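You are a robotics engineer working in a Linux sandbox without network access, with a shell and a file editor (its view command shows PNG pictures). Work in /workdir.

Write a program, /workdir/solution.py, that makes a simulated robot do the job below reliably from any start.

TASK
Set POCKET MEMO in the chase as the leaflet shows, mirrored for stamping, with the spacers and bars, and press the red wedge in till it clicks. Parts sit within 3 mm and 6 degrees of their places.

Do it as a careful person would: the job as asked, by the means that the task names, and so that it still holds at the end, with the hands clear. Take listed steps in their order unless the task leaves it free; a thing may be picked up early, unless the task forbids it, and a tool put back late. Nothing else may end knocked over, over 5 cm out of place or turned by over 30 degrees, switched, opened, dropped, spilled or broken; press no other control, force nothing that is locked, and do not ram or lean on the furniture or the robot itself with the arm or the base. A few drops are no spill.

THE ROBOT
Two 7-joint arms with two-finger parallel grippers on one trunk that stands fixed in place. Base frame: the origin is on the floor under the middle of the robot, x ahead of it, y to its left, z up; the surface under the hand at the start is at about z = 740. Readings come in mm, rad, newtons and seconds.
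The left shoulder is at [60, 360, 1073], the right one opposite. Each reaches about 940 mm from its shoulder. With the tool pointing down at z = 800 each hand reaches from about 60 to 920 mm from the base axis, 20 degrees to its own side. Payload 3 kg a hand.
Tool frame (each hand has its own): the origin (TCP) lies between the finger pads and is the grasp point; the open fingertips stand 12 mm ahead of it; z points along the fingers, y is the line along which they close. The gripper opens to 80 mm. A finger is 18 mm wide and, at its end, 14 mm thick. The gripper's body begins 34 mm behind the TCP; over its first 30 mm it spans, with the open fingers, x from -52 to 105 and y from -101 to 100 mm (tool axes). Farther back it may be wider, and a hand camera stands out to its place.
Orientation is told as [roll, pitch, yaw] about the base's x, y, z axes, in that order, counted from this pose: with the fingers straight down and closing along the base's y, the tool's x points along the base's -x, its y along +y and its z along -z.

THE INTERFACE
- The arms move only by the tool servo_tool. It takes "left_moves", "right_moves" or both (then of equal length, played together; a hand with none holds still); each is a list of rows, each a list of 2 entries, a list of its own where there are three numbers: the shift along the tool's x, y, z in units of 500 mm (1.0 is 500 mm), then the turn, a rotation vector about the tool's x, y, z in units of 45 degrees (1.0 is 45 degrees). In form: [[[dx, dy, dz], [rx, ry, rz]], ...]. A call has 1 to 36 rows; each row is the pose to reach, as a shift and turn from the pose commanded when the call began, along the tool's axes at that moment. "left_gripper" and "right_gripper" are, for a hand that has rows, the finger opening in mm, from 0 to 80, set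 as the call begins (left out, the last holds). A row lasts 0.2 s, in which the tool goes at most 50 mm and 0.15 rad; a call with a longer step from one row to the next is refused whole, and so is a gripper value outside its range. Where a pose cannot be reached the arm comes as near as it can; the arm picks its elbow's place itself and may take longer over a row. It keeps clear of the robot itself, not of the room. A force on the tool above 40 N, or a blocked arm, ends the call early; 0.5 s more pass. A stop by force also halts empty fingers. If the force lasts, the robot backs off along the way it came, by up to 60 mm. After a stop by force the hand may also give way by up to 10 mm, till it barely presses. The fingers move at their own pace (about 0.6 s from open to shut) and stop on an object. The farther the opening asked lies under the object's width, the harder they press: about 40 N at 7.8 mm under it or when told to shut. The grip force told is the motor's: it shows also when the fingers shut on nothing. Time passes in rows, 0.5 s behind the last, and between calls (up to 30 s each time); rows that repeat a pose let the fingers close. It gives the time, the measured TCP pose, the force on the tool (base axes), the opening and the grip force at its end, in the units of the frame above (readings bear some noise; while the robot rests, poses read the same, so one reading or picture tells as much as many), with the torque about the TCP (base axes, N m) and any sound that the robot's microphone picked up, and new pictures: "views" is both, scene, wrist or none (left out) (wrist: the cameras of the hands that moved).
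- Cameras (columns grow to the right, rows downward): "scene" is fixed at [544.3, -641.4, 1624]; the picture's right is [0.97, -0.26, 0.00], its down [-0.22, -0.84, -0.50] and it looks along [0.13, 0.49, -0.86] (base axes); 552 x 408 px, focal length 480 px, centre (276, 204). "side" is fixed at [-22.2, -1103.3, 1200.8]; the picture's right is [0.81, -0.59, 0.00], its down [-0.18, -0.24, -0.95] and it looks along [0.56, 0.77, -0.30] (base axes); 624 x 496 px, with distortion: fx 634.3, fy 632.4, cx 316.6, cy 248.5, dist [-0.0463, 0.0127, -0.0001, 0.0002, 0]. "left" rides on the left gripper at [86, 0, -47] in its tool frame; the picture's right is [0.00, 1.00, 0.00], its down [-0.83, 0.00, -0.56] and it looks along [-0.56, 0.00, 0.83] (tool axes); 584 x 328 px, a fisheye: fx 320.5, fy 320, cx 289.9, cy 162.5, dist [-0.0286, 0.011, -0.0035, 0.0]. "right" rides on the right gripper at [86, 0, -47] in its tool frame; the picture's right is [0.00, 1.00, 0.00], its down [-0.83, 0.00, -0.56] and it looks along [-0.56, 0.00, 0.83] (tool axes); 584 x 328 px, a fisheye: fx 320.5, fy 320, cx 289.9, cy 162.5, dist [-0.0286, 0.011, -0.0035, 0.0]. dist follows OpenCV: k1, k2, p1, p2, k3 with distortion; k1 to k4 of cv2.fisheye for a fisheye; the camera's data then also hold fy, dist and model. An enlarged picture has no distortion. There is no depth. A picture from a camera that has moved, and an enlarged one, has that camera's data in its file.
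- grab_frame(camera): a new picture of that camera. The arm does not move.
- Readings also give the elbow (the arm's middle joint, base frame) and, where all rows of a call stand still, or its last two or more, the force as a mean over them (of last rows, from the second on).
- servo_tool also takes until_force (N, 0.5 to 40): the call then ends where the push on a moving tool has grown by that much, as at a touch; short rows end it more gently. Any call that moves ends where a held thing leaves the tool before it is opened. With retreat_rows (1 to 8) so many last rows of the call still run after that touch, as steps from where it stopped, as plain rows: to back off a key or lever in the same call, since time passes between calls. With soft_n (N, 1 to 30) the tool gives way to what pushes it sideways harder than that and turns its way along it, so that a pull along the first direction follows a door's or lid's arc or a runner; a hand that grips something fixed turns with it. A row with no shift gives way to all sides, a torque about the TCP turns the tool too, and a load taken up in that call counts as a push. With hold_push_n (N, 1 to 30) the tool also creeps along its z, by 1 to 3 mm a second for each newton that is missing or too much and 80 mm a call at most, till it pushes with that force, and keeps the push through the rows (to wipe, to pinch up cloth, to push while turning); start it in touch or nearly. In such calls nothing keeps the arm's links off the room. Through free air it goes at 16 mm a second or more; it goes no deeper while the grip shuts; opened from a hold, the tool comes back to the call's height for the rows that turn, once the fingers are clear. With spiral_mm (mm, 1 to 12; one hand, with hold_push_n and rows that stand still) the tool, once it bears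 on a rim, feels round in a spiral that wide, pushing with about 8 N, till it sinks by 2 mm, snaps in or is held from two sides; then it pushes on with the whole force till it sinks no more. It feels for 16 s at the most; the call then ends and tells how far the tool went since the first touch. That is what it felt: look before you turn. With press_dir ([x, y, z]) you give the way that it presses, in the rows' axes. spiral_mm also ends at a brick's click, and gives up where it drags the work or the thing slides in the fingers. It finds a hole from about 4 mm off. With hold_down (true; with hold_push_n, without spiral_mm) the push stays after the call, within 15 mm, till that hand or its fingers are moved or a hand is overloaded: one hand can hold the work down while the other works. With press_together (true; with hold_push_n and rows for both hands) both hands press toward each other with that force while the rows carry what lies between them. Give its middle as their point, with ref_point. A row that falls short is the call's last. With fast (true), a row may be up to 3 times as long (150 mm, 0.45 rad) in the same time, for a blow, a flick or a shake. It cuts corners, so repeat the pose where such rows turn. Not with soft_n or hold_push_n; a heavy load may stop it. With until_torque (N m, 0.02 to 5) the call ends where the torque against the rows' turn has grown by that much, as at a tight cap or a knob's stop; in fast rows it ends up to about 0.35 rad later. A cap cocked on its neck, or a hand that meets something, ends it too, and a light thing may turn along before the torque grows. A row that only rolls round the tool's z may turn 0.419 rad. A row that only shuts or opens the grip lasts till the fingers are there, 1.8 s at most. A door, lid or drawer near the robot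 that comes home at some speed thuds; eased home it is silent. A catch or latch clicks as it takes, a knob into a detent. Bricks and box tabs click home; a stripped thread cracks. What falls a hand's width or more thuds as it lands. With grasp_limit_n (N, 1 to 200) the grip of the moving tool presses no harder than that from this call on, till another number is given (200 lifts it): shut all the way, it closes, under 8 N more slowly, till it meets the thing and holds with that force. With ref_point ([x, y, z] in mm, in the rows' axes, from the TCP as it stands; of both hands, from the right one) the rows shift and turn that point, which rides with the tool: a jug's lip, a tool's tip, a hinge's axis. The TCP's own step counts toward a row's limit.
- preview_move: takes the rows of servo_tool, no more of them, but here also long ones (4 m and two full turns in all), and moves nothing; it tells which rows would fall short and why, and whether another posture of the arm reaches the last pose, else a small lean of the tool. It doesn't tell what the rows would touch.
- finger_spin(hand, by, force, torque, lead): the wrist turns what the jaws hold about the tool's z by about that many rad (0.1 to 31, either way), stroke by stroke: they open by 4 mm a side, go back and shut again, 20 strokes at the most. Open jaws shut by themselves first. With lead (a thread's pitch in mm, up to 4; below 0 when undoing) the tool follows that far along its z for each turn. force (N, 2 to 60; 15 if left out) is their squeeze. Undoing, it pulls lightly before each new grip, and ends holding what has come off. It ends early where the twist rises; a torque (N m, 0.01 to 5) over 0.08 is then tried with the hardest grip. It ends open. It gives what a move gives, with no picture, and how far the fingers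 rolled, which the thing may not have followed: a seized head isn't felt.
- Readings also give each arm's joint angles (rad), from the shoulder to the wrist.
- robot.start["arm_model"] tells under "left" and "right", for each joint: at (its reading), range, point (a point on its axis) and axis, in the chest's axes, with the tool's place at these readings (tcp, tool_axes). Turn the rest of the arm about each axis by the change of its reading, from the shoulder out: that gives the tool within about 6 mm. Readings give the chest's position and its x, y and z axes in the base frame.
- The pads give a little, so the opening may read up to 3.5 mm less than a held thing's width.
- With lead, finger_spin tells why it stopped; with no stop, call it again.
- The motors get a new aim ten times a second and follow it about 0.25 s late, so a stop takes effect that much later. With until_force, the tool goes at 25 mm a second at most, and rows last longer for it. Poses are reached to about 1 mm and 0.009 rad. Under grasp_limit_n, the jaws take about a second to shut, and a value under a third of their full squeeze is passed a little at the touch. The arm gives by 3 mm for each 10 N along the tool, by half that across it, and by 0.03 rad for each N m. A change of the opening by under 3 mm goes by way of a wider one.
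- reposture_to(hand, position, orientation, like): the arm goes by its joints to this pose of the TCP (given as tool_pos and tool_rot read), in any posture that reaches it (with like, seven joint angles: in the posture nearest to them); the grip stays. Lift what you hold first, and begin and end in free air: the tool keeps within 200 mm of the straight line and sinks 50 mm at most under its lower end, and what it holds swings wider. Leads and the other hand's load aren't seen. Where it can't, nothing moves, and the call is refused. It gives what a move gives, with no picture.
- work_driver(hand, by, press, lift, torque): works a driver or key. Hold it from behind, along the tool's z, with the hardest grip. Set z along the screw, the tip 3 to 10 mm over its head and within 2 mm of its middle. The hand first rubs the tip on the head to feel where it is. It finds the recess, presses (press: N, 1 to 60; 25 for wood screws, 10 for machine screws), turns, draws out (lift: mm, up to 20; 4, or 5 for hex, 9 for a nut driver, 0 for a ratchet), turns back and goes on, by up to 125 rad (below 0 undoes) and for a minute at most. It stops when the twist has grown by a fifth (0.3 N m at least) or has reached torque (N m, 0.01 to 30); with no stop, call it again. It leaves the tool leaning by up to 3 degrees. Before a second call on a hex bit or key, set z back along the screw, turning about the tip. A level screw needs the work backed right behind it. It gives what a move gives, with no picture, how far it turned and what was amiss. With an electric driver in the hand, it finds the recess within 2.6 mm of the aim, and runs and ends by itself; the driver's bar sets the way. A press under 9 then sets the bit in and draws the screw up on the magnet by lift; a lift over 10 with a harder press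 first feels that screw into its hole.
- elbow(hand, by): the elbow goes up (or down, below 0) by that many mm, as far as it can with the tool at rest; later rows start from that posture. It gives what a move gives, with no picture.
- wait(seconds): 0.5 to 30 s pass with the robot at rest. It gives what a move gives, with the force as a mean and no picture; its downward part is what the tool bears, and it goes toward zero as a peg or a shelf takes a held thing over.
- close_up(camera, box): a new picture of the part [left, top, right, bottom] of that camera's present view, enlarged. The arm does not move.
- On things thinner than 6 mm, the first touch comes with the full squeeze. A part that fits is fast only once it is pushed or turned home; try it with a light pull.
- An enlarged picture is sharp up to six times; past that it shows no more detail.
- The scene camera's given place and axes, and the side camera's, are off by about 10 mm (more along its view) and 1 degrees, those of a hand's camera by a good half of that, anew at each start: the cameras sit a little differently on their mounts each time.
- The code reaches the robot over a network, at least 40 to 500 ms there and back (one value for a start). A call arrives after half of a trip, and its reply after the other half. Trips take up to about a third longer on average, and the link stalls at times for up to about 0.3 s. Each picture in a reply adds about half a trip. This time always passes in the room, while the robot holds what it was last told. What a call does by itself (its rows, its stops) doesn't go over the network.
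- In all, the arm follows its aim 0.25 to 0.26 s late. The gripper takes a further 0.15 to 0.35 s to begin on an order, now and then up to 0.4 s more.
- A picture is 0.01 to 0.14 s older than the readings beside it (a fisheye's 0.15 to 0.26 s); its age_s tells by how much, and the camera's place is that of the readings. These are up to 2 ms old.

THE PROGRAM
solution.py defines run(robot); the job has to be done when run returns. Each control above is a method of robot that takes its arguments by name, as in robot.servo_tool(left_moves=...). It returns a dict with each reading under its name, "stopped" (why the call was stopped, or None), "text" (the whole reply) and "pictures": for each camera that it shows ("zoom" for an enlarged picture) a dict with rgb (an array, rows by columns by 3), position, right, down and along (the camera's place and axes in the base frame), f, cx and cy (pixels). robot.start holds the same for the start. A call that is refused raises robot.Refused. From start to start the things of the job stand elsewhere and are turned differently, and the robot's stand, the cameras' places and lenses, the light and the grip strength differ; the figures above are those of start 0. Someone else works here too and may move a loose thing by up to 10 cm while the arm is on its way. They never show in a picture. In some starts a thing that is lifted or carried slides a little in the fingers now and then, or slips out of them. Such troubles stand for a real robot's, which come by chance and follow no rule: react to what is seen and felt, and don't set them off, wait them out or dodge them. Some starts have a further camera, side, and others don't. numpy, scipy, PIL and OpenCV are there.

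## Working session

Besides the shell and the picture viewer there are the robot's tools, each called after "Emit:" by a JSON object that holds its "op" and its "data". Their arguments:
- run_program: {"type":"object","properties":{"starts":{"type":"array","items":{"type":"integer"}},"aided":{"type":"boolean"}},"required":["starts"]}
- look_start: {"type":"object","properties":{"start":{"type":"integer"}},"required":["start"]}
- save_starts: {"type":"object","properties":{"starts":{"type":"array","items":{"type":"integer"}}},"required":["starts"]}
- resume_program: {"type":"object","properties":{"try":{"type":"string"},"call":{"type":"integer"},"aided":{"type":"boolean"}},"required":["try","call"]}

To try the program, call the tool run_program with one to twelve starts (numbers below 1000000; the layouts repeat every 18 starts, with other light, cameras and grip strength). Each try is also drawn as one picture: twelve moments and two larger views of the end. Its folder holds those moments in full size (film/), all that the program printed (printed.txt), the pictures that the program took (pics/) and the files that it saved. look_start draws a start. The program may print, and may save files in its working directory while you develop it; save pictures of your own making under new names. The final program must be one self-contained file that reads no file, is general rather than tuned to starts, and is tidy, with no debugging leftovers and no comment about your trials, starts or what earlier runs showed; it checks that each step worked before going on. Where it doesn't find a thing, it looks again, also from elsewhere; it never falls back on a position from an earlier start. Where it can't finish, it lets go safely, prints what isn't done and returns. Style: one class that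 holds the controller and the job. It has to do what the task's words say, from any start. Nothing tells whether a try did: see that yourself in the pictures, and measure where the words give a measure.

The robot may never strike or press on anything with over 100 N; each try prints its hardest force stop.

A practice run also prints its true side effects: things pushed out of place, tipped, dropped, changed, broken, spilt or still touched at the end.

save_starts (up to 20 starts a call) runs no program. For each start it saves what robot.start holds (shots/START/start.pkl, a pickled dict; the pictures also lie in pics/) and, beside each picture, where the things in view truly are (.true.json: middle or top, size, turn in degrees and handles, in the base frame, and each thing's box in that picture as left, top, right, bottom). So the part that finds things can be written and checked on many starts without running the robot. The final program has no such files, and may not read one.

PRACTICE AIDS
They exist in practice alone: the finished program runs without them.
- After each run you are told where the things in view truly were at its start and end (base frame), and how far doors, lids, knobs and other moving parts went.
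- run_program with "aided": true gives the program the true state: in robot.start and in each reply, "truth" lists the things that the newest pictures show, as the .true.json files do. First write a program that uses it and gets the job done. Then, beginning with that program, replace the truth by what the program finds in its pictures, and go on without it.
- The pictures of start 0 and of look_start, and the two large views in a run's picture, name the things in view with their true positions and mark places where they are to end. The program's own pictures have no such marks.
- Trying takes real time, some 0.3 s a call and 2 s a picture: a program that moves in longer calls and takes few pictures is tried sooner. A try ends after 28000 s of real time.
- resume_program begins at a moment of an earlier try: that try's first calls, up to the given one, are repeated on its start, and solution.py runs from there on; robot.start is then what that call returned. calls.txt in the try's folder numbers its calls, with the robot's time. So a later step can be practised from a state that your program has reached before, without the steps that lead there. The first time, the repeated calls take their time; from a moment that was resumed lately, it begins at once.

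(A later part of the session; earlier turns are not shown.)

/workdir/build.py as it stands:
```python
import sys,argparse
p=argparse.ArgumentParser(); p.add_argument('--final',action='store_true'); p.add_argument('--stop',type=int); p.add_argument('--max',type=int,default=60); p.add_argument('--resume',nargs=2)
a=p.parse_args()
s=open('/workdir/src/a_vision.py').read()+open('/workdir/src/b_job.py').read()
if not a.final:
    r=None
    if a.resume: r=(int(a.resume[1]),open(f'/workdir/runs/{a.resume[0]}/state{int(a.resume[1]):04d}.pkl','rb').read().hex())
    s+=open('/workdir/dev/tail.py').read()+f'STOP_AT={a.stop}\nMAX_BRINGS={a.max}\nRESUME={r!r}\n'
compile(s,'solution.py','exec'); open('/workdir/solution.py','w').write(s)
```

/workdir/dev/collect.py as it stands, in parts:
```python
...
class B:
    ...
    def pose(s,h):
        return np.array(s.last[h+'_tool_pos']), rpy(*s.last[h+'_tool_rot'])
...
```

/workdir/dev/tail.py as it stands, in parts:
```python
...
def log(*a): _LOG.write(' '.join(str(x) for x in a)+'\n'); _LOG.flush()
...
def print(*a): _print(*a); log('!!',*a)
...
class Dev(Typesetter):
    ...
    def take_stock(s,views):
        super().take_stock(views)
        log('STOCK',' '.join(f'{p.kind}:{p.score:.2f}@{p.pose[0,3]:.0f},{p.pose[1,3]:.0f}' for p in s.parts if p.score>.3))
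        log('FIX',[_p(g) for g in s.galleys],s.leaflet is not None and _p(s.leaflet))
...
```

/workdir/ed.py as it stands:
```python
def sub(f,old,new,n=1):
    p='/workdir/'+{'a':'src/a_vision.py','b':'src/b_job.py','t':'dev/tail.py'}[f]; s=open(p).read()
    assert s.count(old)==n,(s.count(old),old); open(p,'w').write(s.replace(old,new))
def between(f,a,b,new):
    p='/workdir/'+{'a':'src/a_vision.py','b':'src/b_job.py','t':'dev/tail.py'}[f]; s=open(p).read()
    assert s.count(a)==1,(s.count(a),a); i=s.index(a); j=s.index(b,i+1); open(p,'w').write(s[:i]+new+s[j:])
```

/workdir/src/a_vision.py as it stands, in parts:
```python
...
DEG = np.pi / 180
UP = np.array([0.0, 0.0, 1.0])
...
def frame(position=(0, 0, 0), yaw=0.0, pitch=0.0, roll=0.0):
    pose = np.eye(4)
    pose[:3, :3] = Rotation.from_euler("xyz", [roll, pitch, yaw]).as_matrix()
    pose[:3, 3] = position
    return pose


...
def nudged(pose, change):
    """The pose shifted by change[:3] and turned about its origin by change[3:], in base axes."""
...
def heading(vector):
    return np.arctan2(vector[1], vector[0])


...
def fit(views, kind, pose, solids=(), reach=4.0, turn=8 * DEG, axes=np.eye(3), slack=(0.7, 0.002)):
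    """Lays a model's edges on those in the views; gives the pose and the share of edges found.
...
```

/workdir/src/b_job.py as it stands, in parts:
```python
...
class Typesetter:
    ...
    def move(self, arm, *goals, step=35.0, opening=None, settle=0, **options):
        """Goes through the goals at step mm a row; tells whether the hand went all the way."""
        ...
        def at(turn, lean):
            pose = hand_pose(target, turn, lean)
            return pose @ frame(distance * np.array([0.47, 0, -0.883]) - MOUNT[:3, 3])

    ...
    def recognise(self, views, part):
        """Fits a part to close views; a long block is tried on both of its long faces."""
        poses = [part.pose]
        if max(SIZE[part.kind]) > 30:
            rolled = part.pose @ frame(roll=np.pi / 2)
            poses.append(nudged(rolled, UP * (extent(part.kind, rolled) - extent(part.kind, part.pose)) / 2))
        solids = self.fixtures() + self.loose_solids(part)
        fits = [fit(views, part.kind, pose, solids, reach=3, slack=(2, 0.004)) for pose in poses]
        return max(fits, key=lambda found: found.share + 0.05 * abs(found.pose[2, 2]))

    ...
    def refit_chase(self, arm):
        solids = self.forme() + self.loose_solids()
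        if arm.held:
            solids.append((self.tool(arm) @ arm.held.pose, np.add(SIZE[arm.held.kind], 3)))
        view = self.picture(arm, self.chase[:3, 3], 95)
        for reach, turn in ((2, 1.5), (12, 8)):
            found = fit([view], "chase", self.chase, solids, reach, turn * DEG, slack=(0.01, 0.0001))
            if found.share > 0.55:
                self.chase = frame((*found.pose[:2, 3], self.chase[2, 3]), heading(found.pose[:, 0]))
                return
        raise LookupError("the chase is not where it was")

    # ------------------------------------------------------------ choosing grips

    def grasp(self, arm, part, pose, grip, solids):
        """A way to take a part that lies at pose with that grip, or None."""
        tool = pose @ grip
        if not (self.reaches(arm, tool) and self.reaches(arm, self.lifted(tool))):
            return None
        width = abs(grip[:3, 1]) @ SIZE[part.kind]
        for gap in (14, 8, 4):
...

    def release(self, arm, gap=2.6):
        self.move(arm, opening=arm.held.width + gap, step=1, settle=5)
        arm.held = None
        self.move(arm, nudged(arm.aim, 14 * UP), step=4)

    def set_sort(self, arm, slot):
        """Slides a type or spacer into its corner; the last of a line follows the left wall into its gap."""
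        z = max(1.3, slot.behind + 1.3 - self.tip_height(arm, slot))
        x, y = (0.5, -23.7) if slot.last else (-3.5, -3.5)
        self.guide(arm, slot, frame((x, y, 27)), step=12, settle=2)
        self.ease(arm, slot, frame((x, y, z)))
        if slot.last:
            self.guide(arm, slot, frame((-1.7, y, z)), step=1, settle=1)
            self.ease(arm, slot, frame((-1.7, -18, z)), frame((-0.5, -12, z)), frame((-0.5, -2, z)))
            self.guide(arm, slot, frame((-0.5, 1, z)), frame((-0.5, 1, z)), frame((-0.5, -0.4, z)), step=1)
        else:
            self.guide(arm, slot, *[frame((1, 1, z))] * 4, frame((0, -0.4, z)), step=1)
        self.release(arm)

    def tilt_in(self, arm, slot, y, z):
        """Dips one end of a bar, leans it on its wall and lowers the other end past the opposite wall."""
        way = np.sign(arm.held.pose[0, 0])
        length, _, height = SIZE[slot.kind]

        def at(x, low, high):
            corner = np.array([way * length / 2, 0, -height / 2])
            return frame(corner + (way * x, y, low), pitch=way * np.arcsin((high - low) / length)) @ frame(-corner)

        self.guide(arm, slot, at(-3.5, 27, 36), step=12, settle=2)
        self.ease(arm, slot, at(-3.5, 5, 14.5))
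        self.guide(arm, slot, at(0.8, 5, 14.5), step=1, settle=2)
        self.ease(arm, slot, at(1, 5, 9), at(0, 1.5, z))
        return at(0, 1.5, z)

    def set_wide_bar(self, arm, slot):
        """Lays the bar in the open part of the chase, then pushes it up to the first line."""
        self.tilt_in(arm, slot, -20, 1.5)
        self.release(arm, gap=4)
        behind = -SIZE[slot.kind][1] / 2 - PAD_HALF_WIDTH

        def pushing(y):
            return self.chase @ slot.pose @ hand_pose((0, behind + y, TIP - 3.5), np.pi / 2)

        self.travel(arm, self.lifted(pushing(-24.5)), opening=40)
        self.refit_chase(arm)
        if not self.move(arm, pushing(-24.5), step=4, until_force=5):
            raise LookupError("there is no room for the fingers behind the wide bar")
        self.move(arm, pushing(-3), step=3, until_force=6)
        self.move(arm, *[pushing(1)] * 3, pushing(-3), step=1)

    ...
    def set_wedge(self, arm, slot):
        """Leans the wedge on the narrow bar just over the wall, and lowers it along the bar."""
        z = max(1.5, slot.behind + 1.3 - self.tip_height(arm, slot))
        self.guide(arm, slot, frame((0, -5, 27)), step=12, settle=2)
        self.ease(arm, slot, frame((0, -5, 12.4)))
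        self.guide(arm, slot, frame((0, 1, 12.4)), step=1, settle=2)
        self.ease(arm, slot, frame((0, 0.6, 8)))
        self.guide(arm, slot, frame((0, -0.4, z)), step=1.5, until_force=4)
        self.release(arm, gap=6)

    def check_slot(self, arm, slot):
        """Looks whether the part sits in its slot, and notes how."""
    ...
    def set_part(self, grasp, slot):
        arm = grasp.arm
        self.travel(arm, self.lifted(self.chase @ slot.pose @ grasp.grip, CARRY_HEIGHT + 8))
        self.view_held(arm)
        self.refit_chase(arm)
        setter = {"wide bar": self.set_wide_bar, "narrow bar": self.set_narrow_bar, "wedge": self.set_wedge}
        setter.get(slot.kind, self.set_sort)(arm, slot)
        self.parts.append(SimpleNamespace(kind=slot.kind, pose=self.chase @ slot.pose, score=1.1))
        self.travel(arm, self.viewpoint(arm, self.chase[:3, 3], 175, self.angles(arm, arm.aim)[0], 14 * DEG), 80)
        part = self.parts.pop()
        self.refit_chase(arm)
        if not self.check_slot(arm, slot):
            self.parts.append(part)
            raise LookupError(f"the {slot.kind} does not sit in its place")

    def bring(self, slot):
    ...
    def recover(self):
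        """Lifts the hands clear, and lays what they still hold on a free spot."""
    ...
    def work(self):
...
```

```bash
cd /workdir; cut -c1-230 runs/012_start20/log.txt | sed -n '17,95p'
```

```text
[31] t43 l overview (495.0 400.0 1042.9 y0.0 p34.0 r0.0) e[-1.3  0.4  0.6] F[0.6, 0.6, 0.0] w79.9 
[33] t47 l calibrate (530.1 125.0 963.6 y0.0 p7.0 r0.0) e[-0.2  0.6 -0.3] F[0.5, 0.0, -0.5] w79.9 
[35] t50 l calibrate (530.1 -75.0 963.6 y0.0 p7.0 r0.0) e[-1.3  0.  -4.3] F[0.0, -0.1, 0.1] w79.9 
[37] t52 l calibrate (620.6 25.0 853.1 y0.0 p0.0 r0.0) e[ 0.9 -0.3 -1.6] F[0.0, -0.1, 0.5] w79.9 
[39] t56 l calibrate (614.5 31.5 853.1 y-90.0 p-7.0 r0.0) e[ 0.3 -0.1  0.7] F[-0.1, -0.3, 0.2] w79.9 
[41] t59 l calibrate (614.5 -28.8 858.2 y-90.0 p28.0 r0.0) e[ 0.7 -0.6 -0.8] F[0.1, -1.1, -0.1] w79.9 
[43] t63 l calibrate (560.7 25.0 888.2 y-180.0 p28.0 r0.0) e[-1.   1.   0.3] F[-0.3, 0.8, -0.5] w79.9 
   fit[44] fit_mount chase (620.1 20.3 746.9 y-90.0 p-0.0 r0.0) d[-0. -0. -0.] share 0.90/650 true [627.0, 20.0] z[740.0, 759.0] y-90.0 t0
[45] t68 l calibrate (620.1 20.3 810.0 y-90.0 p0.0 r0.0) e[ 1.  -0.2  0.2] F[0.2, 0.4, -0.3] w0.1 
[46] t70 l calibrate (620.1 20.3 767.9 y-90.0 p0.0 r0.0) e[-0.  -0.9  0.7] F[0.3, 0.2, 0.3] w0.1 
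[47] t73 l calibrate (620.1 20.3 747.9 y-90.0 p0.0 r0.0) e[ 0.1  0.1 12.5] F[1.1, 0.5, -0.2] w0.1 STOP stopped in row 11 (left hand): the force on the tool changed by as much as was asked; the commanded pose now lies on the row's 
   fit[47] fit_mount chase (620.1 20.3 746.9 y-90.0 p-0.0 r0.1) d[-0. -0. -0.] share 0.90/650 true [627.0, 20.0] z[740.0, 759.0] y-90.0 t0
CAL left [ 86.8  -0.6 -46.1] (620.1 20.3 746.9 y-90.0 p-0.0 r0.1)
[48] t77 l park (380.0 390.0 1080.0 y0.0 p0.0 r0.0) e[ 1.2  1.5 -1.7] F[0.5, 0.4, 0.4] w0.1 
[49] t80 r calibrate (535.7 -79.7 960.5 y0.0 p7.0 r0.0) e[ 3.8 -1.2 -0.4] F[-0.3, 0.8, -1.1] w80.0 
[51] t83 r calibrate (535.7 120.3 960.5 y0.0 p7.0 r0.0) e[ 0.8  0.7 -2.7] F[-0.6, 0.0, 0.6] w80.0 
[53] t85 r calibrate (626.2 20.3 850.0 y0.0 p0.0 r0.0) e[-1.2  4.2 -0.1] F[0.2, -0.4, 1.0] w80.0 
[55] t90 r calibrate (620.1 13.8 849.9 y90.0 p-7.0 r-0.0) e[ 0.5  1.4 -0.6] F[0.2, -0.3, 0.2] w80.0 
[57] t92 r calibrate (620.1 74.1 855.0 y90.0 p28.0 r0.0) e[ 2.   0.3 -1. ] F[-0.8, 0.2, -0.3] w80.0 
[59] t96 r calibrate (566.4 20.2 885.1 y-180.0 p28.0 r0.0) e[-0.7  0.7  0.1] F[-0.3, 0.0, 0.5] w80.0 
   fit[60] fit_mount chase (620.0 20.2 747.6 y-90.0 p0.0 r0.1) d[ 0.  -0.  -0.1] share 0.86/650 true [627.0, 20.0] z[740.0, 759.0] y-90.0 t0
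[61] t102 r calibrate (620.0 20.2 810.4 y90.0 p0.0 r0.0) e[-1.2  1.4  0.2] F[0.0, 0.8, -0.5] w0.0 
[62] t103 r calibrate (620.0 20.2 768.6 y90.0 p0.0 r0.0) e[-1.1  0.6 -0.9] F[-1.0, -0.5, 0.0] w0.0 
[63] t106 r calibrate (620.0 20.2 748.6 y90.0 p0.0 r0.0) e[ 0.1  0.3 11.6] F[-0.1, 0.1, -0.3] w0.0 STOP stopped in row 12 (right hand): the force on the tool changed by as much as was asked; the commanded pose now lies on the row'
   fit[63] fit_mount chase (620.0 20.2 747.7 y-90.0 p0.0 r0.2) d[ 0.  -0.  -0.1] share 0.85/650 true [627.0, 20.0] z[740.0, 759.0] y-90.0 t0
CAL right [ 78.4  -1.6 -43.2] (620.0 20.2 747.7 y-90.0 p0.0 r0.2)
STOCK N:0.90@705,215 M:0.90@589,198 M:0.89@633,260 E:0.88@589,336 E:0.88@622,103 C:0.87@538,314 K:0.87@521,28 P:0.87@578,-374 F:0.87@595,-120 O:0.87@626,-364 T:0.86@459,-245 O:0.86@401,-190 wedge:0.84@710,-400 wide bar:0.72@546,39
FIX ['(651.3 -173.7 740.2 y-1.0 p0.0 r0.0)', '(649.1 216.4 740.2 y-1.0 p0.0 r0.0)'] (813.8 122.6 740.2 y-98.5 p0.0 r0.0)
=== BRING P at call 63
[64] t140 r examine (577.8 -320.0 869.4 y90.2 p28.0 r0.0) e[-0.4 -0.8  0.4] F[0.5, 0.8, 0.3] w79.8 
[67] t143 r examine (507.8 -320.2 869.4 y90.2 p28.0 r0.0) e[-0.8  0.5 -0.5] F[0.0, 0.0, -0.8] w79.8 
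   fit[68] recognise P (578.1 -374.0 751.4 y1.3 p-0.0 r0.1) d[-0.1  0.1  0.2] share 0.98/104 true [578.0, -374.0] z[740.0, 763.0] y1.0 t0
[69] t147 r take (578.0 -374.0 810.2 y-178.7 p0.0 r-0.1) e[-0.8 -0.3  0.7] F[0.3, 0.0, 0.6] w35.7 
   fit[70] take P (578.5 -374.3 751.4 y1.0 p-0.0 r0.1) d[ 0.4 -0.3 -0. ] share 0.89/61 true [578.0, -374.0] z[740.0, 763.0] y1.0 t0
[71] t149 r take (578.5 -374.3 782.9 y-179.0 p0.0 r-0.1) e[-0.8  0.4 -0.5] F[-0.9, -0.1, 0.1] w35.7 
[72] t151 r take (578.5 -374.3 766.9 y-179.0 p0.0 r-0.1) e[-0.1  0.1 -1. ] F[-0.6, 0.6, -0.5] w35.7 
[73] t153 r take (578.5 -374.3 766.9 y-179.0 p0.0 r-0.1) e[-0.1 -0.  -0.9] F[0.3, -1.0, -0.3] w21.4 
[74] t158 r set_part (651.4 -21.8 818.2 y90.0 p-0.0 r-0.2) e[ 0.7 -0.9 -3. ] F[0.3, 0.1, -0.2] w21.4 
   fit[75] view_held P (652.1 -22.5 800.4 y-90.3 p0.8 r-0.1) d[ 0.   0.4 -0.2] share 0.77/61 true [652.0, -23.0] z[789.0, 812.0] y-90.0 t0
   fit[76] refit_chase chase (619.8 20.6 747.7 y-89.8 p0.0 r0.2) d[-0.2  0.4  0. ] share 0.77/70 true [627.0, 20.0] z[740.0, 759.0] y-90.0 t0
[77] t160 r set_sort (647.9 -17.8 800.5 y90.2 p1.2 r-0.1) e[ 0.8  0.3 -1. ] F[-0.2, -0.4, -1.4] w21.4 
[78] t163 r set_sort (647.9 -17.8 774.8 y90.2 p1.2 r-0.1) e[ 0.8 -0.3  0.8] F[0.2, -0.1, -0.1] w21.4 
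[79] t166 r set_sort (651.0 -21.3 774.8 y90.2 p1.2 r-0.1) e[0.1 0.4 0.7] F[-0.3, -0.5, -0.4] w21.4 
[80] t167 r release (651.0 -21.3 774.8 y90.2 p1.2 r-0.1) e[-0.7 -0.3  0.6] F[-0.6, 0.2, -0.3] w24.4 
[81] t168 r release (651.0 -21.3 788.8 y90.2 p1.2 r-0.1) e[-0.3  0.4  0.5] F[0.1, -0.2, 0.8] w24.4 
[82] t170 r set_part (619.7 50.3 851.1 y90.2 p14.0 r0.0) e[0.7 1.1 0.6] F[-0.2, -0.1, 0.7] w79.8 
   fit[83] refit_chase chase (620.0 19.9 747.7 y-89.9 p0.0 r-0.0) d[ 0.2 -0.7  0. ] share 0.88/92 true [627.0, 20.0] z[740.0, 759.0] y-90.0 t0
   fit[84] check_slot P (650.4 -21.4 758.7 y-90.1 p0.0 r0.1) d[-1.1  0.6 -0. ] share 0.86/59 true [650.0, -21.0] z[748.0, 771.0] y-90.0 t0
   SLOT P (-0.6 -1.1 -0.0 y-0.1 p0.0 r0.1)
=== BRING O at call 84
[85] t174 r examine (626.2 -310.5 869.4 y90.2 p28.0 r0.0) e[0.6 1.8 0.9] F[-0.4, 0.4, 0.2] w79.8 
[88] t177 r examine (556.2 -310.7 869.4 y90.2 p28.0 r0.0) e[ 1.7 -0.9  2.7] F[-0.5, -0.3, 0.5] w79.8 
   fit[89] recognise O (626.4 -364.2 750.4 y-171.3 p0.1 r-0.2) d[-0.2 -0.1 -0.8] share 0.63/111 true [626.0, -364.0] z[740.0, 763.0] y-171.0 t0
[90] t182 r take (624.8 -364.5 810.2 y-171.3 p0.1 r-0.2) e[-1.3 -1.1 -1.4] F[-0.2, 0.3, 0.5] w35.5 
   fit[91] take O (626.2 -364.6 750.4 y9.1 p-0.1 r0.2) d[-0.2 -0.3  0. ] share 0.94/63 true [626.0, -364.0] z[740.0, 763.0] y-171.0 t0
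[92] t184 r take (624.6 -364.9 781.9 y-170.9 p0.1 r-0.2) e[-2.3 -0.6  0.8] F[-0.4, -0.1, 0.4] w35.5 
[93] t186 r take (624.6 -364.9 765.9 y-170.9 p0.1 r-0.2) e[-0.4 -0.   0.8] F[0.6, -0.2, 0.9] w35.5 
[94] t188 r take (624.6 -364.9 765.9 y-170.9 p0.1 r-0.2) e[-0.4 -0.   0.8] F[-0.1, -0.4, 0.2] w21.2 
[95] t192 r set_part (651.5 -3.5 818.2 y90.1 p0.0 r0.0) e[0.3 1.6 0.3] F[-0.9, 0.1, -1.1] w21.2 
   fit[96] view_held O (651.8 -4.0 802.9 y-90.0 p1.0 r-0.0) d[-0.  -0.   0.6] share 0.87/63 true [652.0, -4.0] z[792.0, 815.0] y90.0 t0
   fit[97] refit_chase chase (620.2 20.2 747.7 y-89.9 p0.0 r-0.0) d[0.2 0.3 0. ] share 0.76/78 true [627.0, 20.0] z[740.0, 759.0] y-90.0 t0
[98] t194 r set_sort (648.2 1.1 801.3 y90.0 p1.3 r-0.1) e[0.9 0.3 0.1] F[0.6, -0.5, -0.9] w21.2 
[99] t197 r set_sort (648.2 1.1 775.6 y90.0 p1.3 r-0.1) e[ 0.5 -0.1 -0.6] F[-0.3, 0.1, 0.4] w21.2 
[100] t200 r set_sort (651.3 -2.4 775.6 y90.0 p1.3 r-0.1) e[ 0.4  0.2 -0.6] F[-0.5, 1.2, -0.3] w21.2 
[101] t201 r release (651.3 -2.4 775.6 y90.0 p1.3 r-0.1) e[ 0.3  0.3 -0.5] F[-0.1, 0.8, 0.3] w24.2 
[102] t203 r release (651.3 -2.4 789.6 y90.0 p1.3 r-0.1) e[-0.4  0.3 -0.9] F[0.5, -0.1, -0.6] w24.2 
[103] t205 r set_part (620.1 49.9 851.1 y90.0 p14.0 r0.0) e[-1.3 -2.3 -2.1] F[0.4, -0.6, 1.2] w79.9 
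   fit[104] refit_chase chase (620.0 20.2 747.7 y-90.0 p0.0 r-0.0) d[-0.2 -0.   0. ] share 0.86/87 true [627.0, 20.0] z[740.0, 759.0] y-90.0 t0
   fit[105] check_slot O (651.6 -4.6 758.7 y-90.3 p-0.0 r0.1) d[0.1 0.3 0. ] share 0.95/58 true [652.0, -5.0] z[748.0, 771.0] y90.0 t0
   SLOT O (-0.3 0.1 0.0 y-0.4 p-0.0 r0.1)
=== BRING C at call 105
[106] t209 r park (380.0 -390.0 1080.0 y0.0 p0.0 r0.0) e[-0.4 -3.7  1.1] F[0.5, -0.2, 0.3] w79.9 
[107] t213 l examine (591.8 313.6 869.4 y0.0 p28.0 r0.0) e[ 2.6  3.3 -0.8] F[0.9, 0.3, -0.4] w80.1 
[110] t216 l examine (591.8 383.6 869.4 y0.0 p28.0 r0.0) e[2.1 1.1 1.2] F[-0.8, -0.6, -0.7] w80.1 
   fit[111] recognise C (539.1 314.1 750.0 y-42.5 p-0.3 r-0.1) d[ 0.5  0.1 -1.2] share 0.84/112 true [539.0, 314.0] z[740.0, 763.0] y-42.0 t0
[112] t220 l take (537.1 315.9 810.2 y-42.5 p-0.3 r-0.1) e[ 0.2 -0.  -0.5] F[0.3, 0.4, 0.2] w35.5 
   fit[113] take C (539.7 313.9 750.0 y-42.3 p-0.3 r-0.1) d[ 0.6 -0.2 -0. ] share 0.88/59 true [539.0, 314.0] z[740.0, 763.0] y-42.0 t0
[114] t222 l take (537.7 315.8 781.5 y-42.3 p-0.3 r-0.1) e[ 2.  -0.5 -1.4] F[-0.3, 0.7, -0.3] w35.5 
[115] t224 l take (537.7 315.8 765.5 y-42.3 p-0.3 r-0.1) e[ 0.1 -0.9 -1.4] F[-0.2, 0.4, 0.0] w35.5 
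```

```bash
cd /workdir && grep -n -E 'SLOT|BRING' runs/012_start20/log.txt | tr '\n' ' '; echo; awk '/BRING T/,0' runs/012_start20/log.txt | cut -c1-200 | grep -v -E 'examine|park| take \('; grep STOCK runs/012_start20/log.txt | cut -c200-; tail -3 runs/012_start20/calls.txt
```

```text
45:=== BRING P at call 63 65:   SLOT P (-0.6 -1.1 -0.0 y-0.1 p0.0 r0.1) 66:=== BRING O at call 84 86:   SLOT O (-0.3 0.1 0.0 y-0.4 p-0.0 r0.1) 87:=== BRING C at call 105 108:   SLOT C (-1.2 -0.1 -0.0 y0.5 p-0.0 r0.1) 109:=== BRING K at call 127 129:   SLOT K (0.0 -0.3 -0.0 y0.0 p-0.1 r0.1) 130:=== BRING E at call 148 150:   SLOT E (-0.1 -0.4 -0.0 y-0.0 p0.1 r0.1) 151:=== BRING T at call 169 167:=== BRING T at call 186 189:   SLOT T (-0.2 -0.3 0.0 y0.0 p-0.0 r0.1) 190:=== BRING wide bar at call 209 215:=== BRING wide bar at call 232 
=== BRING T at call 169
   fit[175] recognise T (458.9 -244.2 751.4 y84.9 p-0.1 r0.0) d[-0.  -0.   0.2] share 0.98/83 true [459.0, -244.0] z[740.0, 763.0] y85.0 t0
   fit[177] take T (459.3 -244.6 751.4 y84.8 p-0.1 r0.0) d[ 0.5 -0.4 -0. ] share 0.92/48 true [459.0, -244.0] z[740.0, 763.0] y85.0 t0
[181] t339 r put_down (510.3 0.5 810.2 y144.9 p-14.1 r0.0) e[ 0.4 -0.2  1.4] F[0.8, -0.1, 0.2] w15.3 
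[182] t340 r put_down (510.3 0.5 772.5 y144.9 p-14.1 r0.0) e[-1.2  1.  -0.4] F[0.0, 1.8, 0.2] w15.3 
[183] t343 r put_down (510.3 0.5 761.0 y144.9 p-14.1 r0.0) e[0.  1.4 1.9] F[0.2, 0.5, 0.6] w15.3 STOP stopped in row 10 (right hand): the force on the tool changed by as much as was asked; the command
[184] t345 r put_down (510.3 1.9 762.9 y144.9 p-14.3 r0.0) e[0. 0. 0.] F[-0.3, 0.6, 0.1] w30.3 
[185] t347 r put_down (510.3 1.9 810.2 y144.9 p-14.3 r0.0) e[-0.8  0.2 -0.1] F[0.5, 0.1, -0.5] w30.3 
[186] t348 r recover (510.3 1.9 810.2 y144.9 p-14.3 r0.0) e[-0.8  0.1 -0.3] F[0.9, -0.1, 0.2] w30.3 
=== BRING T at call 186
   fit[191] recognise T (509.8 2.1 750.8 y54.9 p-0.2 r0.1) d[-0.6  0.3 -0.4] share 0.75/83 true [510.0, 2.0] z[740.0, 763.0] y55.0 t0
   fit[193] take T (509.8 1.9 750.7 y54.8 p-0.2 r0.1) d[-0.1 -0.1 -0. ] share 0.96/49 true [510.0, 2.0] z[740.0, 763.0] y55.0 t0
[197] t370 r set_part (651.5 65.0 818.2 y90.2 p0.0 r0.0) e[ 0.2 -1.  -0.4] F[0.3, -0.1, -0.5] w21.5 
   fit[198] view_held T (651.7 60.1 801.6 y-89.6 p0.1 r-0.1) d[-0.1  0.3 -0.2] share 0.90/49 true [652.0, 60.0] z[792.0, 815.0] y-89.0 t0
   fit[199] refit_chase chase (619.9 19.8 747.7 y-90.1 p0.0 r-0.0) d[-0.2 -0.5  0. ] share 0.73/48 true [627.0, 20.0] z[740.0, 759.0] y-90.0 t0
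[200] t372 r set_sort (627.8 63.7 801.9 y89.9 p0.4 r-0.3) e[-1.8  0.2  0. ] F[0.0, 0.4, 0.4] w21.5 
[201] t375 r set_sort (627.8 63.7 776.2 y89.9 p0.4 r-0.3) e[0.8 0.3 1.8] F[-0.4, -0.6, -0.5] w21.5 
[202] t376 r set_sort (627.8 65.9 776.2 y89.9 p0.4 r-0.3) e[ 0.4 -0.5  0.3] F[-0.5, -0.5, -0.7] w21.5 
[203] t379 r set_sort (649.5 64.7 776.2 y89.9 p0.4 r-0.3) e[-0.1  0.2  0.5] F[-0.7, 2.0, 0.1] w21.5 
[204] t381 r set_sort (651.1 64.6 776.2 y89.9 p0.4 r-0.3) e[0.3 0.4 0.9] F[-1.1, 0.4, -0.1] w21.5 
[205] t383 r release (651.1 64.6 776.2 y89.9 p0.4 r-0.3) e[0.4 0.4 1. ] F[-1.1, 0.7, 0.6] w24.1 
[206] t384 r release (651.1 64.6 790.2 y89.9 p0.4 r-0.3) e[ 0.6 -1.1 -0.2] F[-0.9, -0.2, -0.2] w24.1 
[207] t386 r set_part (619.9 49.5 851.1 y89.9 p14.0 r-0.0) e[-1.9 -1.9  1.1] F[-0.4, 0.3, -0.1] w79.9 
   fit[208] refit_chase chase (620.0 20.0 747.7 y-89.9 p-0.0 r-0.0) d[0.1 0.2 0. ] share 0.87/79 true [627.0, 20.0] z[740.0, 759.0] y-90.0 t0
   fit[209] check_slot T (651.2 60.8 758.7 y-89.9 p-0.0 r0.1) d[-0.3  0.2  0. ] share 0.85/48 true [651.0, 61.0] z[748.0, 771.0] y-90.0 t0
   SLOT T (-0.2 -0.3 0.0 y0.0 p-0.0 r0.1)
=== BRING wide bar at call 209
   fit[215] recognise wide bar (547.8 393.2 745.9 y154.8 p-0.0 r0.0) d[-0.   0.2 -1. ] share 0.59/82 true [548.0, 393.0] z[740.0, 754.0] y-25.0 t0
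   fit[215] recognise wide bar (547.9 393.6 748.4 y154.9 p-0.0 r89.9) d[0.2 0.5 0.5] share 0.55/82 true [548.0, 393.0] z[740.0, 754.0] y-25.0 t0
   fit[217] take wide bar (548.5 393.3 745.9 y-25.2 p0.0 r-0.0) d[ 0.8  0.1 -0. ] share 0.84/38 true [548.0, 393.0] z[740.0, 754.0] y-25.0 t0
[221] t411 l set_part (632.5 20.1 818.2 y-89.9 p0.0 r0.0) e[-1.8 -1.   1.7] F[0.4, -0.6, -0.3] w15.0 
   fit[222] view_held wide bar (630.9 18.2 810.8 y-90.4 p-2.2 r0.1) d[ 0.2 -0.5  0.4] share 0.79/24 true [631.0, 19.0] z[804.0, 819.0] y-90.0 t0
   fit[223] refit_chase chase (620.3 20.3 747.7 y-90.0 p-0.0 r0.0) d[ 0.3  0.2 -0. ] share 0.59/81 true [627.0, 20.0] z[740.0, 759.0] y-90.0 t0
[224] t413 l tilt_in (612.6 19.0 795.2 y-89.9 p-3.3 r-0.0) e[-2.1 -0.1  1.2] F[0.1, -0.2, 0.1] w15.0 
[225] t415 l tilt_in (612.6 19.1 773.5 y-89.9 p-3.6 r-0.0) e[-1.   0.4 -0.6] F[0.0, 0.5, 0.0] w15.0 
[226] t417 l tilt_in (612.6 23.4 773.5 y-89.9 p-3.6 r-0.0) e[-1.3 -1.9  0.6] F[-0.7, -5.6, -1.0] w15.0 
[227] t419 l tilt_in (612.6 20.8 765.3 y-89.9 p2.0 r0.0) e[ 0.  -0.5 -0.2] F[-0.4, -2.4, 0.1] w15.0 
[228] t421 l release (612.6 20.8 765.3 y-89.9 p2.0 r0.0) e[ 0.  -0.1 -0.2] F[-0.7, 0.0, 0.0] w20.3 
[229] t422 l release (612.6 20.8 779.3 y-89.9 p2.0 r0.0) e[-0.9  0.4 -0.6] F[-0.1, 0.0, 0.0] w20.3 
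[230] t426 l set_wide_bar (591.3 20.3 810.2 y-0.0 p0.0 r0.0) e[-0.2  1.6 -0.7] F[-0.3, 0.5, -0.3] w40.1 
   fit[231] refit_chase chase (619.9 20.9 747.7 y-90.7 p0.0 r0.0) d[-0.4  0.7 -0. ] share 0.50/68 true [627.0, 20.0] z[740.0, 759.0] y-90.0 t0
   fit[231] refit_chase chase (619.3 21.3 747.7 y-90.0 p-0.0 r0.0) d[-1.  1. -0.] share 0.51/68 true [627.0, 20.0] z[740.0, 759.0] y-90.0 t0
!! Trying again: the chase is not where it was.
[232] t427 l recover (591.2 20.8 810.2 y-0.0 p0.0 r0.0) e[-0.2 -0.5 -0.1] F[-0.4, -0.2, 0.2] w40.1 
=== BRING wide bar at call 232
!! Not done, as dev limit. Not set: wide bar, spacer, M, E, M, O, spacer, narrow bar, wedge. The wedge is not locked.
4@710,-400 wide bar:0.72@546,393 spacer:0.72@770,-147 spacer:0.71@712,77 narrow bar:0.61@841,-209 narrow bar:0.50@947,-702 spacer:0.49@1077,475 spacer:0.43@1021,490 spacer:0.42@1004,485 wide bar:0.40@652,19 spacer:0.40@532,39 spacer:0.39@573,-92 spacer:0.37@594,346 spacer:0.37@1040,487 spacer:0.36@1066,-371 wide bar:0.36@614,-20 wide bar:0.36@621,-637 wide bar:0.34@1101,-424 wide bar:0.34@543,-676 wide bar:0.34@825,-207 spacer:0.33@594,-368 wide bar:0.33@480,-678 spacer:0.33@554,329 spacer:0.32@952,-116 wide bar:0.31@582,10 wide bar:0.31@695,-260 wide bar:0.30@726,-637
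231 426.3 s close_up
232 427.4 s servo_tool
233 431.1 s servo_tool
```

```bash
cd /workdir && python3 - <<'E'
from ed import *
between('b',"        for reach, turn in ((2, 1.5), (12, 8)):","    # ------------------------------------------------------------ choosing","""        fits = [fit([view], "chase", self.chase, solids, reach, turn * DEG, slack=(0.01, 0.0001))
                for reach, turn in ((2, 1.5), (12, 8))]
        found = max(fits, key=lambda found: found.share)
        if found.share < 0.42:
            raise LookupError("the chase is not where it was")
        self.chase = frame((*found.pose[:2, 3], self.chase[2, 3]), heading(found.pose[:, 0]))

""")
between('b',"    def release(self, arm, gap=2.6):","    def set_sort",'''    def release(self, arm, slot, gap=2.6, short=0.0):
        """Lets go of the part, which counts as loose until it is seen in its slot."""
        self.move(arm, opening=arm.held.width + gap, step=1, settle=5)
        arm.held = None
        self.parts.append(SimpleNamespace(kind=slot.kind, pose=self.chase @ slot.pose @ frame((0, -short, 0)), score=1.1))
        self.move(arm, nudged(arm.aim, 14 * UP), step=4)

''')
sub('b',"self.release(arm)","self.release(arm, slot)",2)
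sub('b',"self.release(arm, gap=4)","self.release(arm, slot, gap=4, short=20)")
sub('b',"self.release(arm, gap=6)","self.release(arm, slot, gap=6)")
sub('b',"""        self.parts.append(SimpleNamespace(kind=slot.kind, pose=self.chase @ slot.pose, score=1.1))
        self.travel""","""        self.parts[-1].pose = self.chase @ slot.pose
        self.travel""")
sub('b',"""        part = self.parts.pop()
        self.refit_chase(arm)
        if not self.check_slot(arm, slot):
            self.parts.append(part)
            raise LookupError(f"the {slot.kind} does not sit in its place")
""","""        self.refit_chase(arm)
        if not self.check_slot(arm, slot):
            raise LookupError(f"the {slot.kind} does not sit in its place")
        self.parts.pop()
""")
sub('b',"at(0.8, 5, 14.5)","at(0.3, 5, 14.5)")
sub('b',"at(1, 5, 9)","at(0.5, 5, 9)")
sub('b',"0.05 * abs(found.pose[2, 2])","0.1 * abs(found.pose[2, 2])")
sub('t',"if p.score>.3)","if p.score>.42)")
E
python3 build.py --max 14 --resume 012_start20 209
```

```text
(no output)
```

Emit:
{"op": "resume_program", "data": {"try": "012_start20", "call": 209, "aided": true}}

```text
start 20: the program ran to its end; ended at 531 s after 64 calls; force stops 0; side effects: none; picture: runs/013_start20/film.png
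truly, at the start (base frame, mm): letter p type middle [578.0, -374.0, 752.0], turned 1.0 degrees; letter o type middle [401.0, -190.0, 752.0], turned -48.0 degrees; letter c type middle [539.0, 314.0, 752.0], turned -42.0 degrees; letter k type middle [521.0, 28.0, 752.0], turned 9.0 degrees; letter e type middle [589.0, 336.0, 752.0], turned 54.0 degrees; letter t type middle [459.0, -244.0, 752.0], turned 85.0 degrees; blank spacer middle [771.0, -147.0, 748.0], turned -144.0 degrees; letter m type middle [634.0, 260.0, 756.0], turned -140.0 degrees; letter e type middle [623.0, 103.0, 752.0], turned 89.0 degrees; letter m type middle [590.0, 198.0, 756.0], turned -171.0 degrees; letter o type middle [626.0, -364.0, 752.0], turned -171.0 degrees; blank spacer middle [713.0, 77.0, 748.0], turned 10.0 degrees; wide bar middle [548.0, 393.0, 747.0], turned -25.0 degrees; narrow bar middle [842.0, -208.0, 747.0], turned -131.0 degrees; locking wedge middle [711.0, -401.0, 748.0], turned 79.0 degrees; type galley middle [650.0, 215.0, 744.0], turned -90.0 degrees
truly, at the end (base frame, mm): letter p type middle [650.0, -22.0, 760.0], turned -90.0 degrees; letter o type middle [401.0, -190.0, 752.0], turned -48.0 degrees; letter c type middle [652.0, 13.0, 760.0], turned -90.0 degrees; letter k type middle [651.0, 30.0, 760.0], turned -90.0 degrees; letter e type middle [652.0, 46.0, 760.0], turned -90.0 degrees; letter t type middle [651.0, 61.0, 760.0], turned -90.0 degrees; blank spacer middle [771.0, -147.0, 748.0], turned -144.0 degrees; letter m type middle [634.0, 260.0, 756.0], turned -140.0 degrees; letter e type middle [623.0, 103.0, 752.0], turned 89.0 degrees; letter m type middle [590.0, 198.0, 756.0], turned -171.0 degrees; letter o type middle [652.0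, -5.0, 760.0], turned 90.0 degrees; blank spacer middle [713.0, 77.0, 748.0], turned 10.0 degrees; wide bar middle [548.0, 393.0, 747.0], turned -25.0 degrees; narrow bar middle [842.0, -208.0, 747.0], turned -131.0 degrees; locking wedge middle [711.0, -401.0, 748.0], turned 79.0 degrees
Not done, as the P is nowhere to be seen. Not set: wide bar, spacer, M, E, M, O, spacer, narrow bar, wedge. The wedge is not locked.
```

```bash
cd /workdir; d=$(ls -d runs/013*); cut -c1-200 $d/log.txt | grep -v -E 'examine|park| take \(|refit_chase|recognise|set_part| take [A-Z]|check_slot [A-Z]|release'
```

```text
=== BRING P at call 209
[210] t391 r overview (495.0 -520.0 1043.1 y0.0 p34.0 r0.0) e[ 0.1 -0.3  1.4] F[-0.4, 0.3, 0.2] w79.9 
[212] t393 r overview (649.4 -520.0 1052.3 y0.0 p24.0 r0.0) e[-0.1 -1.6  0.4] F[0.0, -0.1, -0.1] w79.9 
[214] t395 r overview (741.6 -520.0 1075.9 y0.0 p5.0 r0.0) e[-0.1  0.1  1.1] F[0.3, 1.0, -0.1] w79.9 
[216] t398 r overview (741.6 -290.0 1075.9 y0.0 p5.0 r0.0) e[2.4 0.2 1.2] F[0.8, -0.8, -0.5] w79.9 
[218] t400 r overview (649.4 -290.0 1052.3 y0.0 p24.0 r0.0) e[-0.2  1.7  0.2] F[0.3, 1.0, 0.4] w79.9 
[220] t402 r overview (495.0 -290.0 1043.1 y0.0 p34.0 r0.0) e[ 0.1 -0.7 -1.2] F[-0.2, 0.0, 0.8] w79.9 
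[222] t405 r overview (495.0 -60.0 1043.1 y0.0 p34.0 r0.0) e[-0.1  2.1  1.3] F[0.0, -0.3, 0.6] w79.9 
[224] t407 r overview (649.4 -60.0 1052.3 y0.0 p24.0 r0.0) e[-1.7  2.7  2.2] F[-0.2, 0.5, 0.0] w79.9 
[226] t409 r overview (721.6 -60.0 1075.9 y0.0 p5.0 r0.0) e[-2.3  1.1  1.4] F[0.8, 0.0, 0.2] w79.9 
[229] t416 l overview (495.0 170.0 1043.1 y0.0 p34.0 r0.0) e[ 1.6 -2.   2.9] F[-0.1, -0.1, 0.3] w79.7 
[231] t418 l overview (649.4 170.0 1052.3 y0.0 p24.0 r0.0) e[ 1.9 -1.2 -1.2] F[0.5, 0.1, 1.0] w79.7 
[233] t420 l overview (741.6 170.0 1075.9 y0.0 p5.0 r0.0) e[-2.2 -4.3  2.1] F[0.3, 0.1, 0.5] w79.7 
[235] t423 l overview (741.6 400.0 1075.9 y0.0 p5.0 r0.0) e[-1.3  0.9 -2.9] F[0.5, -0.4, 0.4] w79.7 
[237] t425 l overview (649.4 400.0 1052.3 y0.0 p24.0 r0.0) e[-2.3 -0.1 -2.6] F[-0.1, 0.3, -0.2] w79.7 
[239] t427 l overview (495.0 400.0 1043.1 y0.0 p34.0 r0.0) e[ 0.6  0.2 -3.9] F[-0.5, 0.4, 0.1] w79.7 
STOCK N:0.90@704,215 M:0.90@590,198 E:0.89@622,103 M:0.89@633,260 F:0.86@595,-120 O:0.86@400,-190 wedge:0.80@710,-400 spacer:0.68@770,-147 wide bar:0.68@546,393 narrow bar:0.64@841,-209 spacer:0.63@71
FIX ['(651.3 -173.7 740.2 y-1.0 p0.0 r0.0)', '(649.1 216.4 740.2 y-1.0 p0.0 r0.0)'] (813.8 122.6 740.2 y-98.5 p0.0 r0.0)
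[242] t462 r overview (455.0 -470.0 1043.1 y0.0 p34.0 r0.0) e[-0.6  0.3  1.4] F[-0.4, 0.3, 0.7] w79.9 
[244] t464 r overview (609.4 -470.0 1052.3 y0.0 p24.0 r0.0) e[ 0.3 -0.1 -0.2] F[-0.6, -0.6, 0.6] w79.9 
[246] t466 r overview (701.6 -470.0 1075.9 y0.0 p5.0 r0.0) e[ 0.9 -3.7  0.6] F[-0.5, -0.1, 0.4] w79.9 
[248] t469 r overview (701.6 -240.0 1075.9 y0.0 p5.0 r0.0) e[-0.2  0.8  1.3] F[-0.5, 0.0, -0.1] w79.9 
[250] t471 r overview (609.4 -240.0 1052.3 y0.0 p24.0 r0.0) e[0.2 0.  0.8] F[-0.1, 0.2, -0.1] w79.9 
[252] t473 r overview (455.0 -240.0 1043.1 y0.0 p34.0 r0.0) e[-2.7  1.6 -3.3] F[0.3, 0.2, 0.3] w79.9 
[254] t476 r overview (455.0 -10.0 1043.1 y0.0 p34.0 r0.0) e[ 0.7 -0.7 -0.5] F[-0.2, 0.0, -0.7] w79.9 
[256] t478 r overview (609.4 -10.0 1052.3 y0.0 p24.0 r0.0) e[-0.   0.7  1.3] F[0.3, -0.8, 0.0] w79.9 
[258] t481 r overview (701.6 -10.0 1075.9 y0.0 p5.0 r0.0) e[-1.2  0.8  1.3] F[-0.2, 1.1, -0.1] w79.9 
[261] t487 l overview (455.0 220.0 1043.1 y0.0 p34.0 r0.0) e[-0.   3.   0.9] F[-0.3, 1.0, 0.5] w79.7 
[263] t489 l overview (609.4 220.0 1052.3 y0.0 p24.0 r0.0) e[0.3 4.2 2.7] F[0.4, 0.1, 0.9] w79.7 
[265] t491 l overview (701.6 220.0 1075.9 y0.0 p5.0 r0.0) e[-0.9 -1.6  0.7] F[1.5, 1.1, 0.1] w79.7 
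[267] t494 l overview (701.6 450.0 1075.9 y0.0 p5.0 r0.0) e[ 0.5 -0.5 -2.3] F[0.5, 0.2, 0.6] w79.7 
[269] t496 l overview (609.4 450.0 1052.3 y0.0 p24.0 r0.0) e[-0.3 -0.3  1.4] F[0.2, 0.7, -0.4] w79.7 
[271] t498 l overview (455.0 450.0 1043.1 y0.0 p34.0 r0.0) e[ 1.  -1.7  1. ] F[0.1, -0.8, 0.4] w79.7 
STOCK M:0.92@634,260 E:0.91@623,104 M:0.90@589,198 N:0.89@704,215 F:0.87@594,-120 O:0.87@401,-190 wide bar:0.73@547,393 wedge:0.72@713,-402 spacer:0.70@712,77 spacer:0.68@770,-147 narrow bar:0.60@840,
FIX ['(651.3 -173.7 740.2 y-1.0 p0.0 r0.0)', '(649.1 216.4 740.2 y-1.0 p0.0 r0.0)'] (813.8 122.6 740.2 y-98.5 p0.0 r0.0)
!! Not done, as the P is nowhere to be seen. Not set: wide bar, spacer, M, E, M, O, spacer, narrow bar, wedge. The wedge is not locked.
```

```bash
cd /workdir && python3 - <<'E'
from ed import *
between('b',"        for attempt in range(tries):","    def work(self)",'''        attempt = 0
        while not done():
            if attempt == tries:
                raise RuntimeError("a step failed again and again")
            try:
                if attempt:
                    self.recover()
                step(attempt)
            except (LookupError, self.robot.Refused) as setback:
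                print(f"Trying again: {setback}.")
            attempt += 1

''')
E
cat > lg.sh <<'E'
#!/bin/bash
# lg.sh RUNPREFIX : compact log
for d in /workdir/runs/$1*; do echo "# $d"; cut -c1-${W:-190} $d/log.txt | grep -v -P '^(?!.*STOP).*( overview | calibrate | examine | park | take \(| set_part | release | recover )' | grep -v -E "fit_mount|refit_chase|recognise| take [A-Z]|check_slot [A-Z]|view_held [A-Z]|${X:-zzz}" | sed 's/stopped in row \([0-9]*\) ([a-z]* hand): the force on the tool changed.*/touch@\1/'; done
E
chmod +x lg.sh; python3 build.py --max 14 --resume 012_start20 209
```

```text
(no output)
```

Emit:
{"op": "resume_program", "data": {"try": "012_start20", "call": 209, "aided": true}}

```text
start 20: the program ran to its end; ended at 763 s after 207 calls; force stops 0; side effects: none; picture: runs/014_start20/film.png
truly, at the start (base frame, mm): letter p type middle [578.0, -374.0, 752.0], turned 1.0 degrees; letter o type middle [401.0, -190.0, 752.0], turned -48.0 degrees; letter c type middle [539.0, 314.0, 752.0], turned -42.0 degrees; letter k type middle [521.0, 28.0, 752.0], turned 9.0 degrees; letter e type middle [589.0, 336.0, 752.0], turned 54.0 degrees; letter t type middle [459.0, -244.0, 752.0], turned 85.0 degrees; blank spacer middle [771.0, -147.0, 748.0], turned -144.0 degrees; letter m type middle [634.0, 260.0, 756.0], turned -140.0 degrees; letter e type middle [623.0, 103.0, 752.0], turned 89.0 degrees; letter m type middle [590.0, 198.0, 756.0], turned -171.0 degrees; letter o type middle [626.0, -364.0, 752.0], turned -171.0 degrees; blank spacer middle [713.0, 77.0, 748.0], turned 10.0 degrees; wide bar middle [548.0, 393.0, 747.0], turned -25.0 degrees; narrow bar middle [842.0, -208.0, 747.0], turned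 -131.0 degrees; locking wedge middle [711.0, -401.0, 748.0], turned 79.0 degrees; type galley middle [650.0, 215.0, 744.0], turned -90.0 degrees
truly, at the end (base frame, mm): letter p type middle [665.0, -22.0, 760.0], turned -86.0 degrees; letter o type middle [401.0, -190.0, 752.0], turned -48.0 degrees; letter c type middle [663.0, 12.0, 760.0], turned -86.0 degrees; letter k type middle [662.0, 29.0, 760.0], turned -86.0 degrees; letter e type middle [661.0, 45.0, 760.0], turned -86.0 degrees; letter t type middle [660.0, 60.0, 760.0], turned -86.0 degrees; blank spacer middle [623.0, -27.0, 756.0], turned -86.0 degrees; letter m type middle [625.0, -9.0, 760.0], turned -87.0 degrees; letter e type middle [600.0, 34.0, 760.0], turned -5.0 degrees; letter m type middle [590.0, 198.0, 756.0], turned -171.0 degrees; letter o type middle [664.0, -5.0, 760.0], turned 94.0 degrees; blank spacer middle [713.0, 77.0, 748.0], turned 10.0 degrees; wide bar middle [643.0, 18.0, 755.0], turned -86.0 degrees; narrow bar middle [842.0, -208.0, 747.0], turned -131.0 degrees; locking wedge middle [711.0, -401.0, 748.0], turned 79.0 degrees
Trying again: the M does not sit in its place.
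Trying again: the M does not sit in its place.
Trying again: the M cannot be gripped where it lies.
Trying again: the M cannot be gripped where it lies.
Trying again: the left hand was stopped on its way.
Not done, as the E is nowhere to be seen. Not set: E, M, O, spacer, narrow bar, wedge. The wedge is not locked.
```

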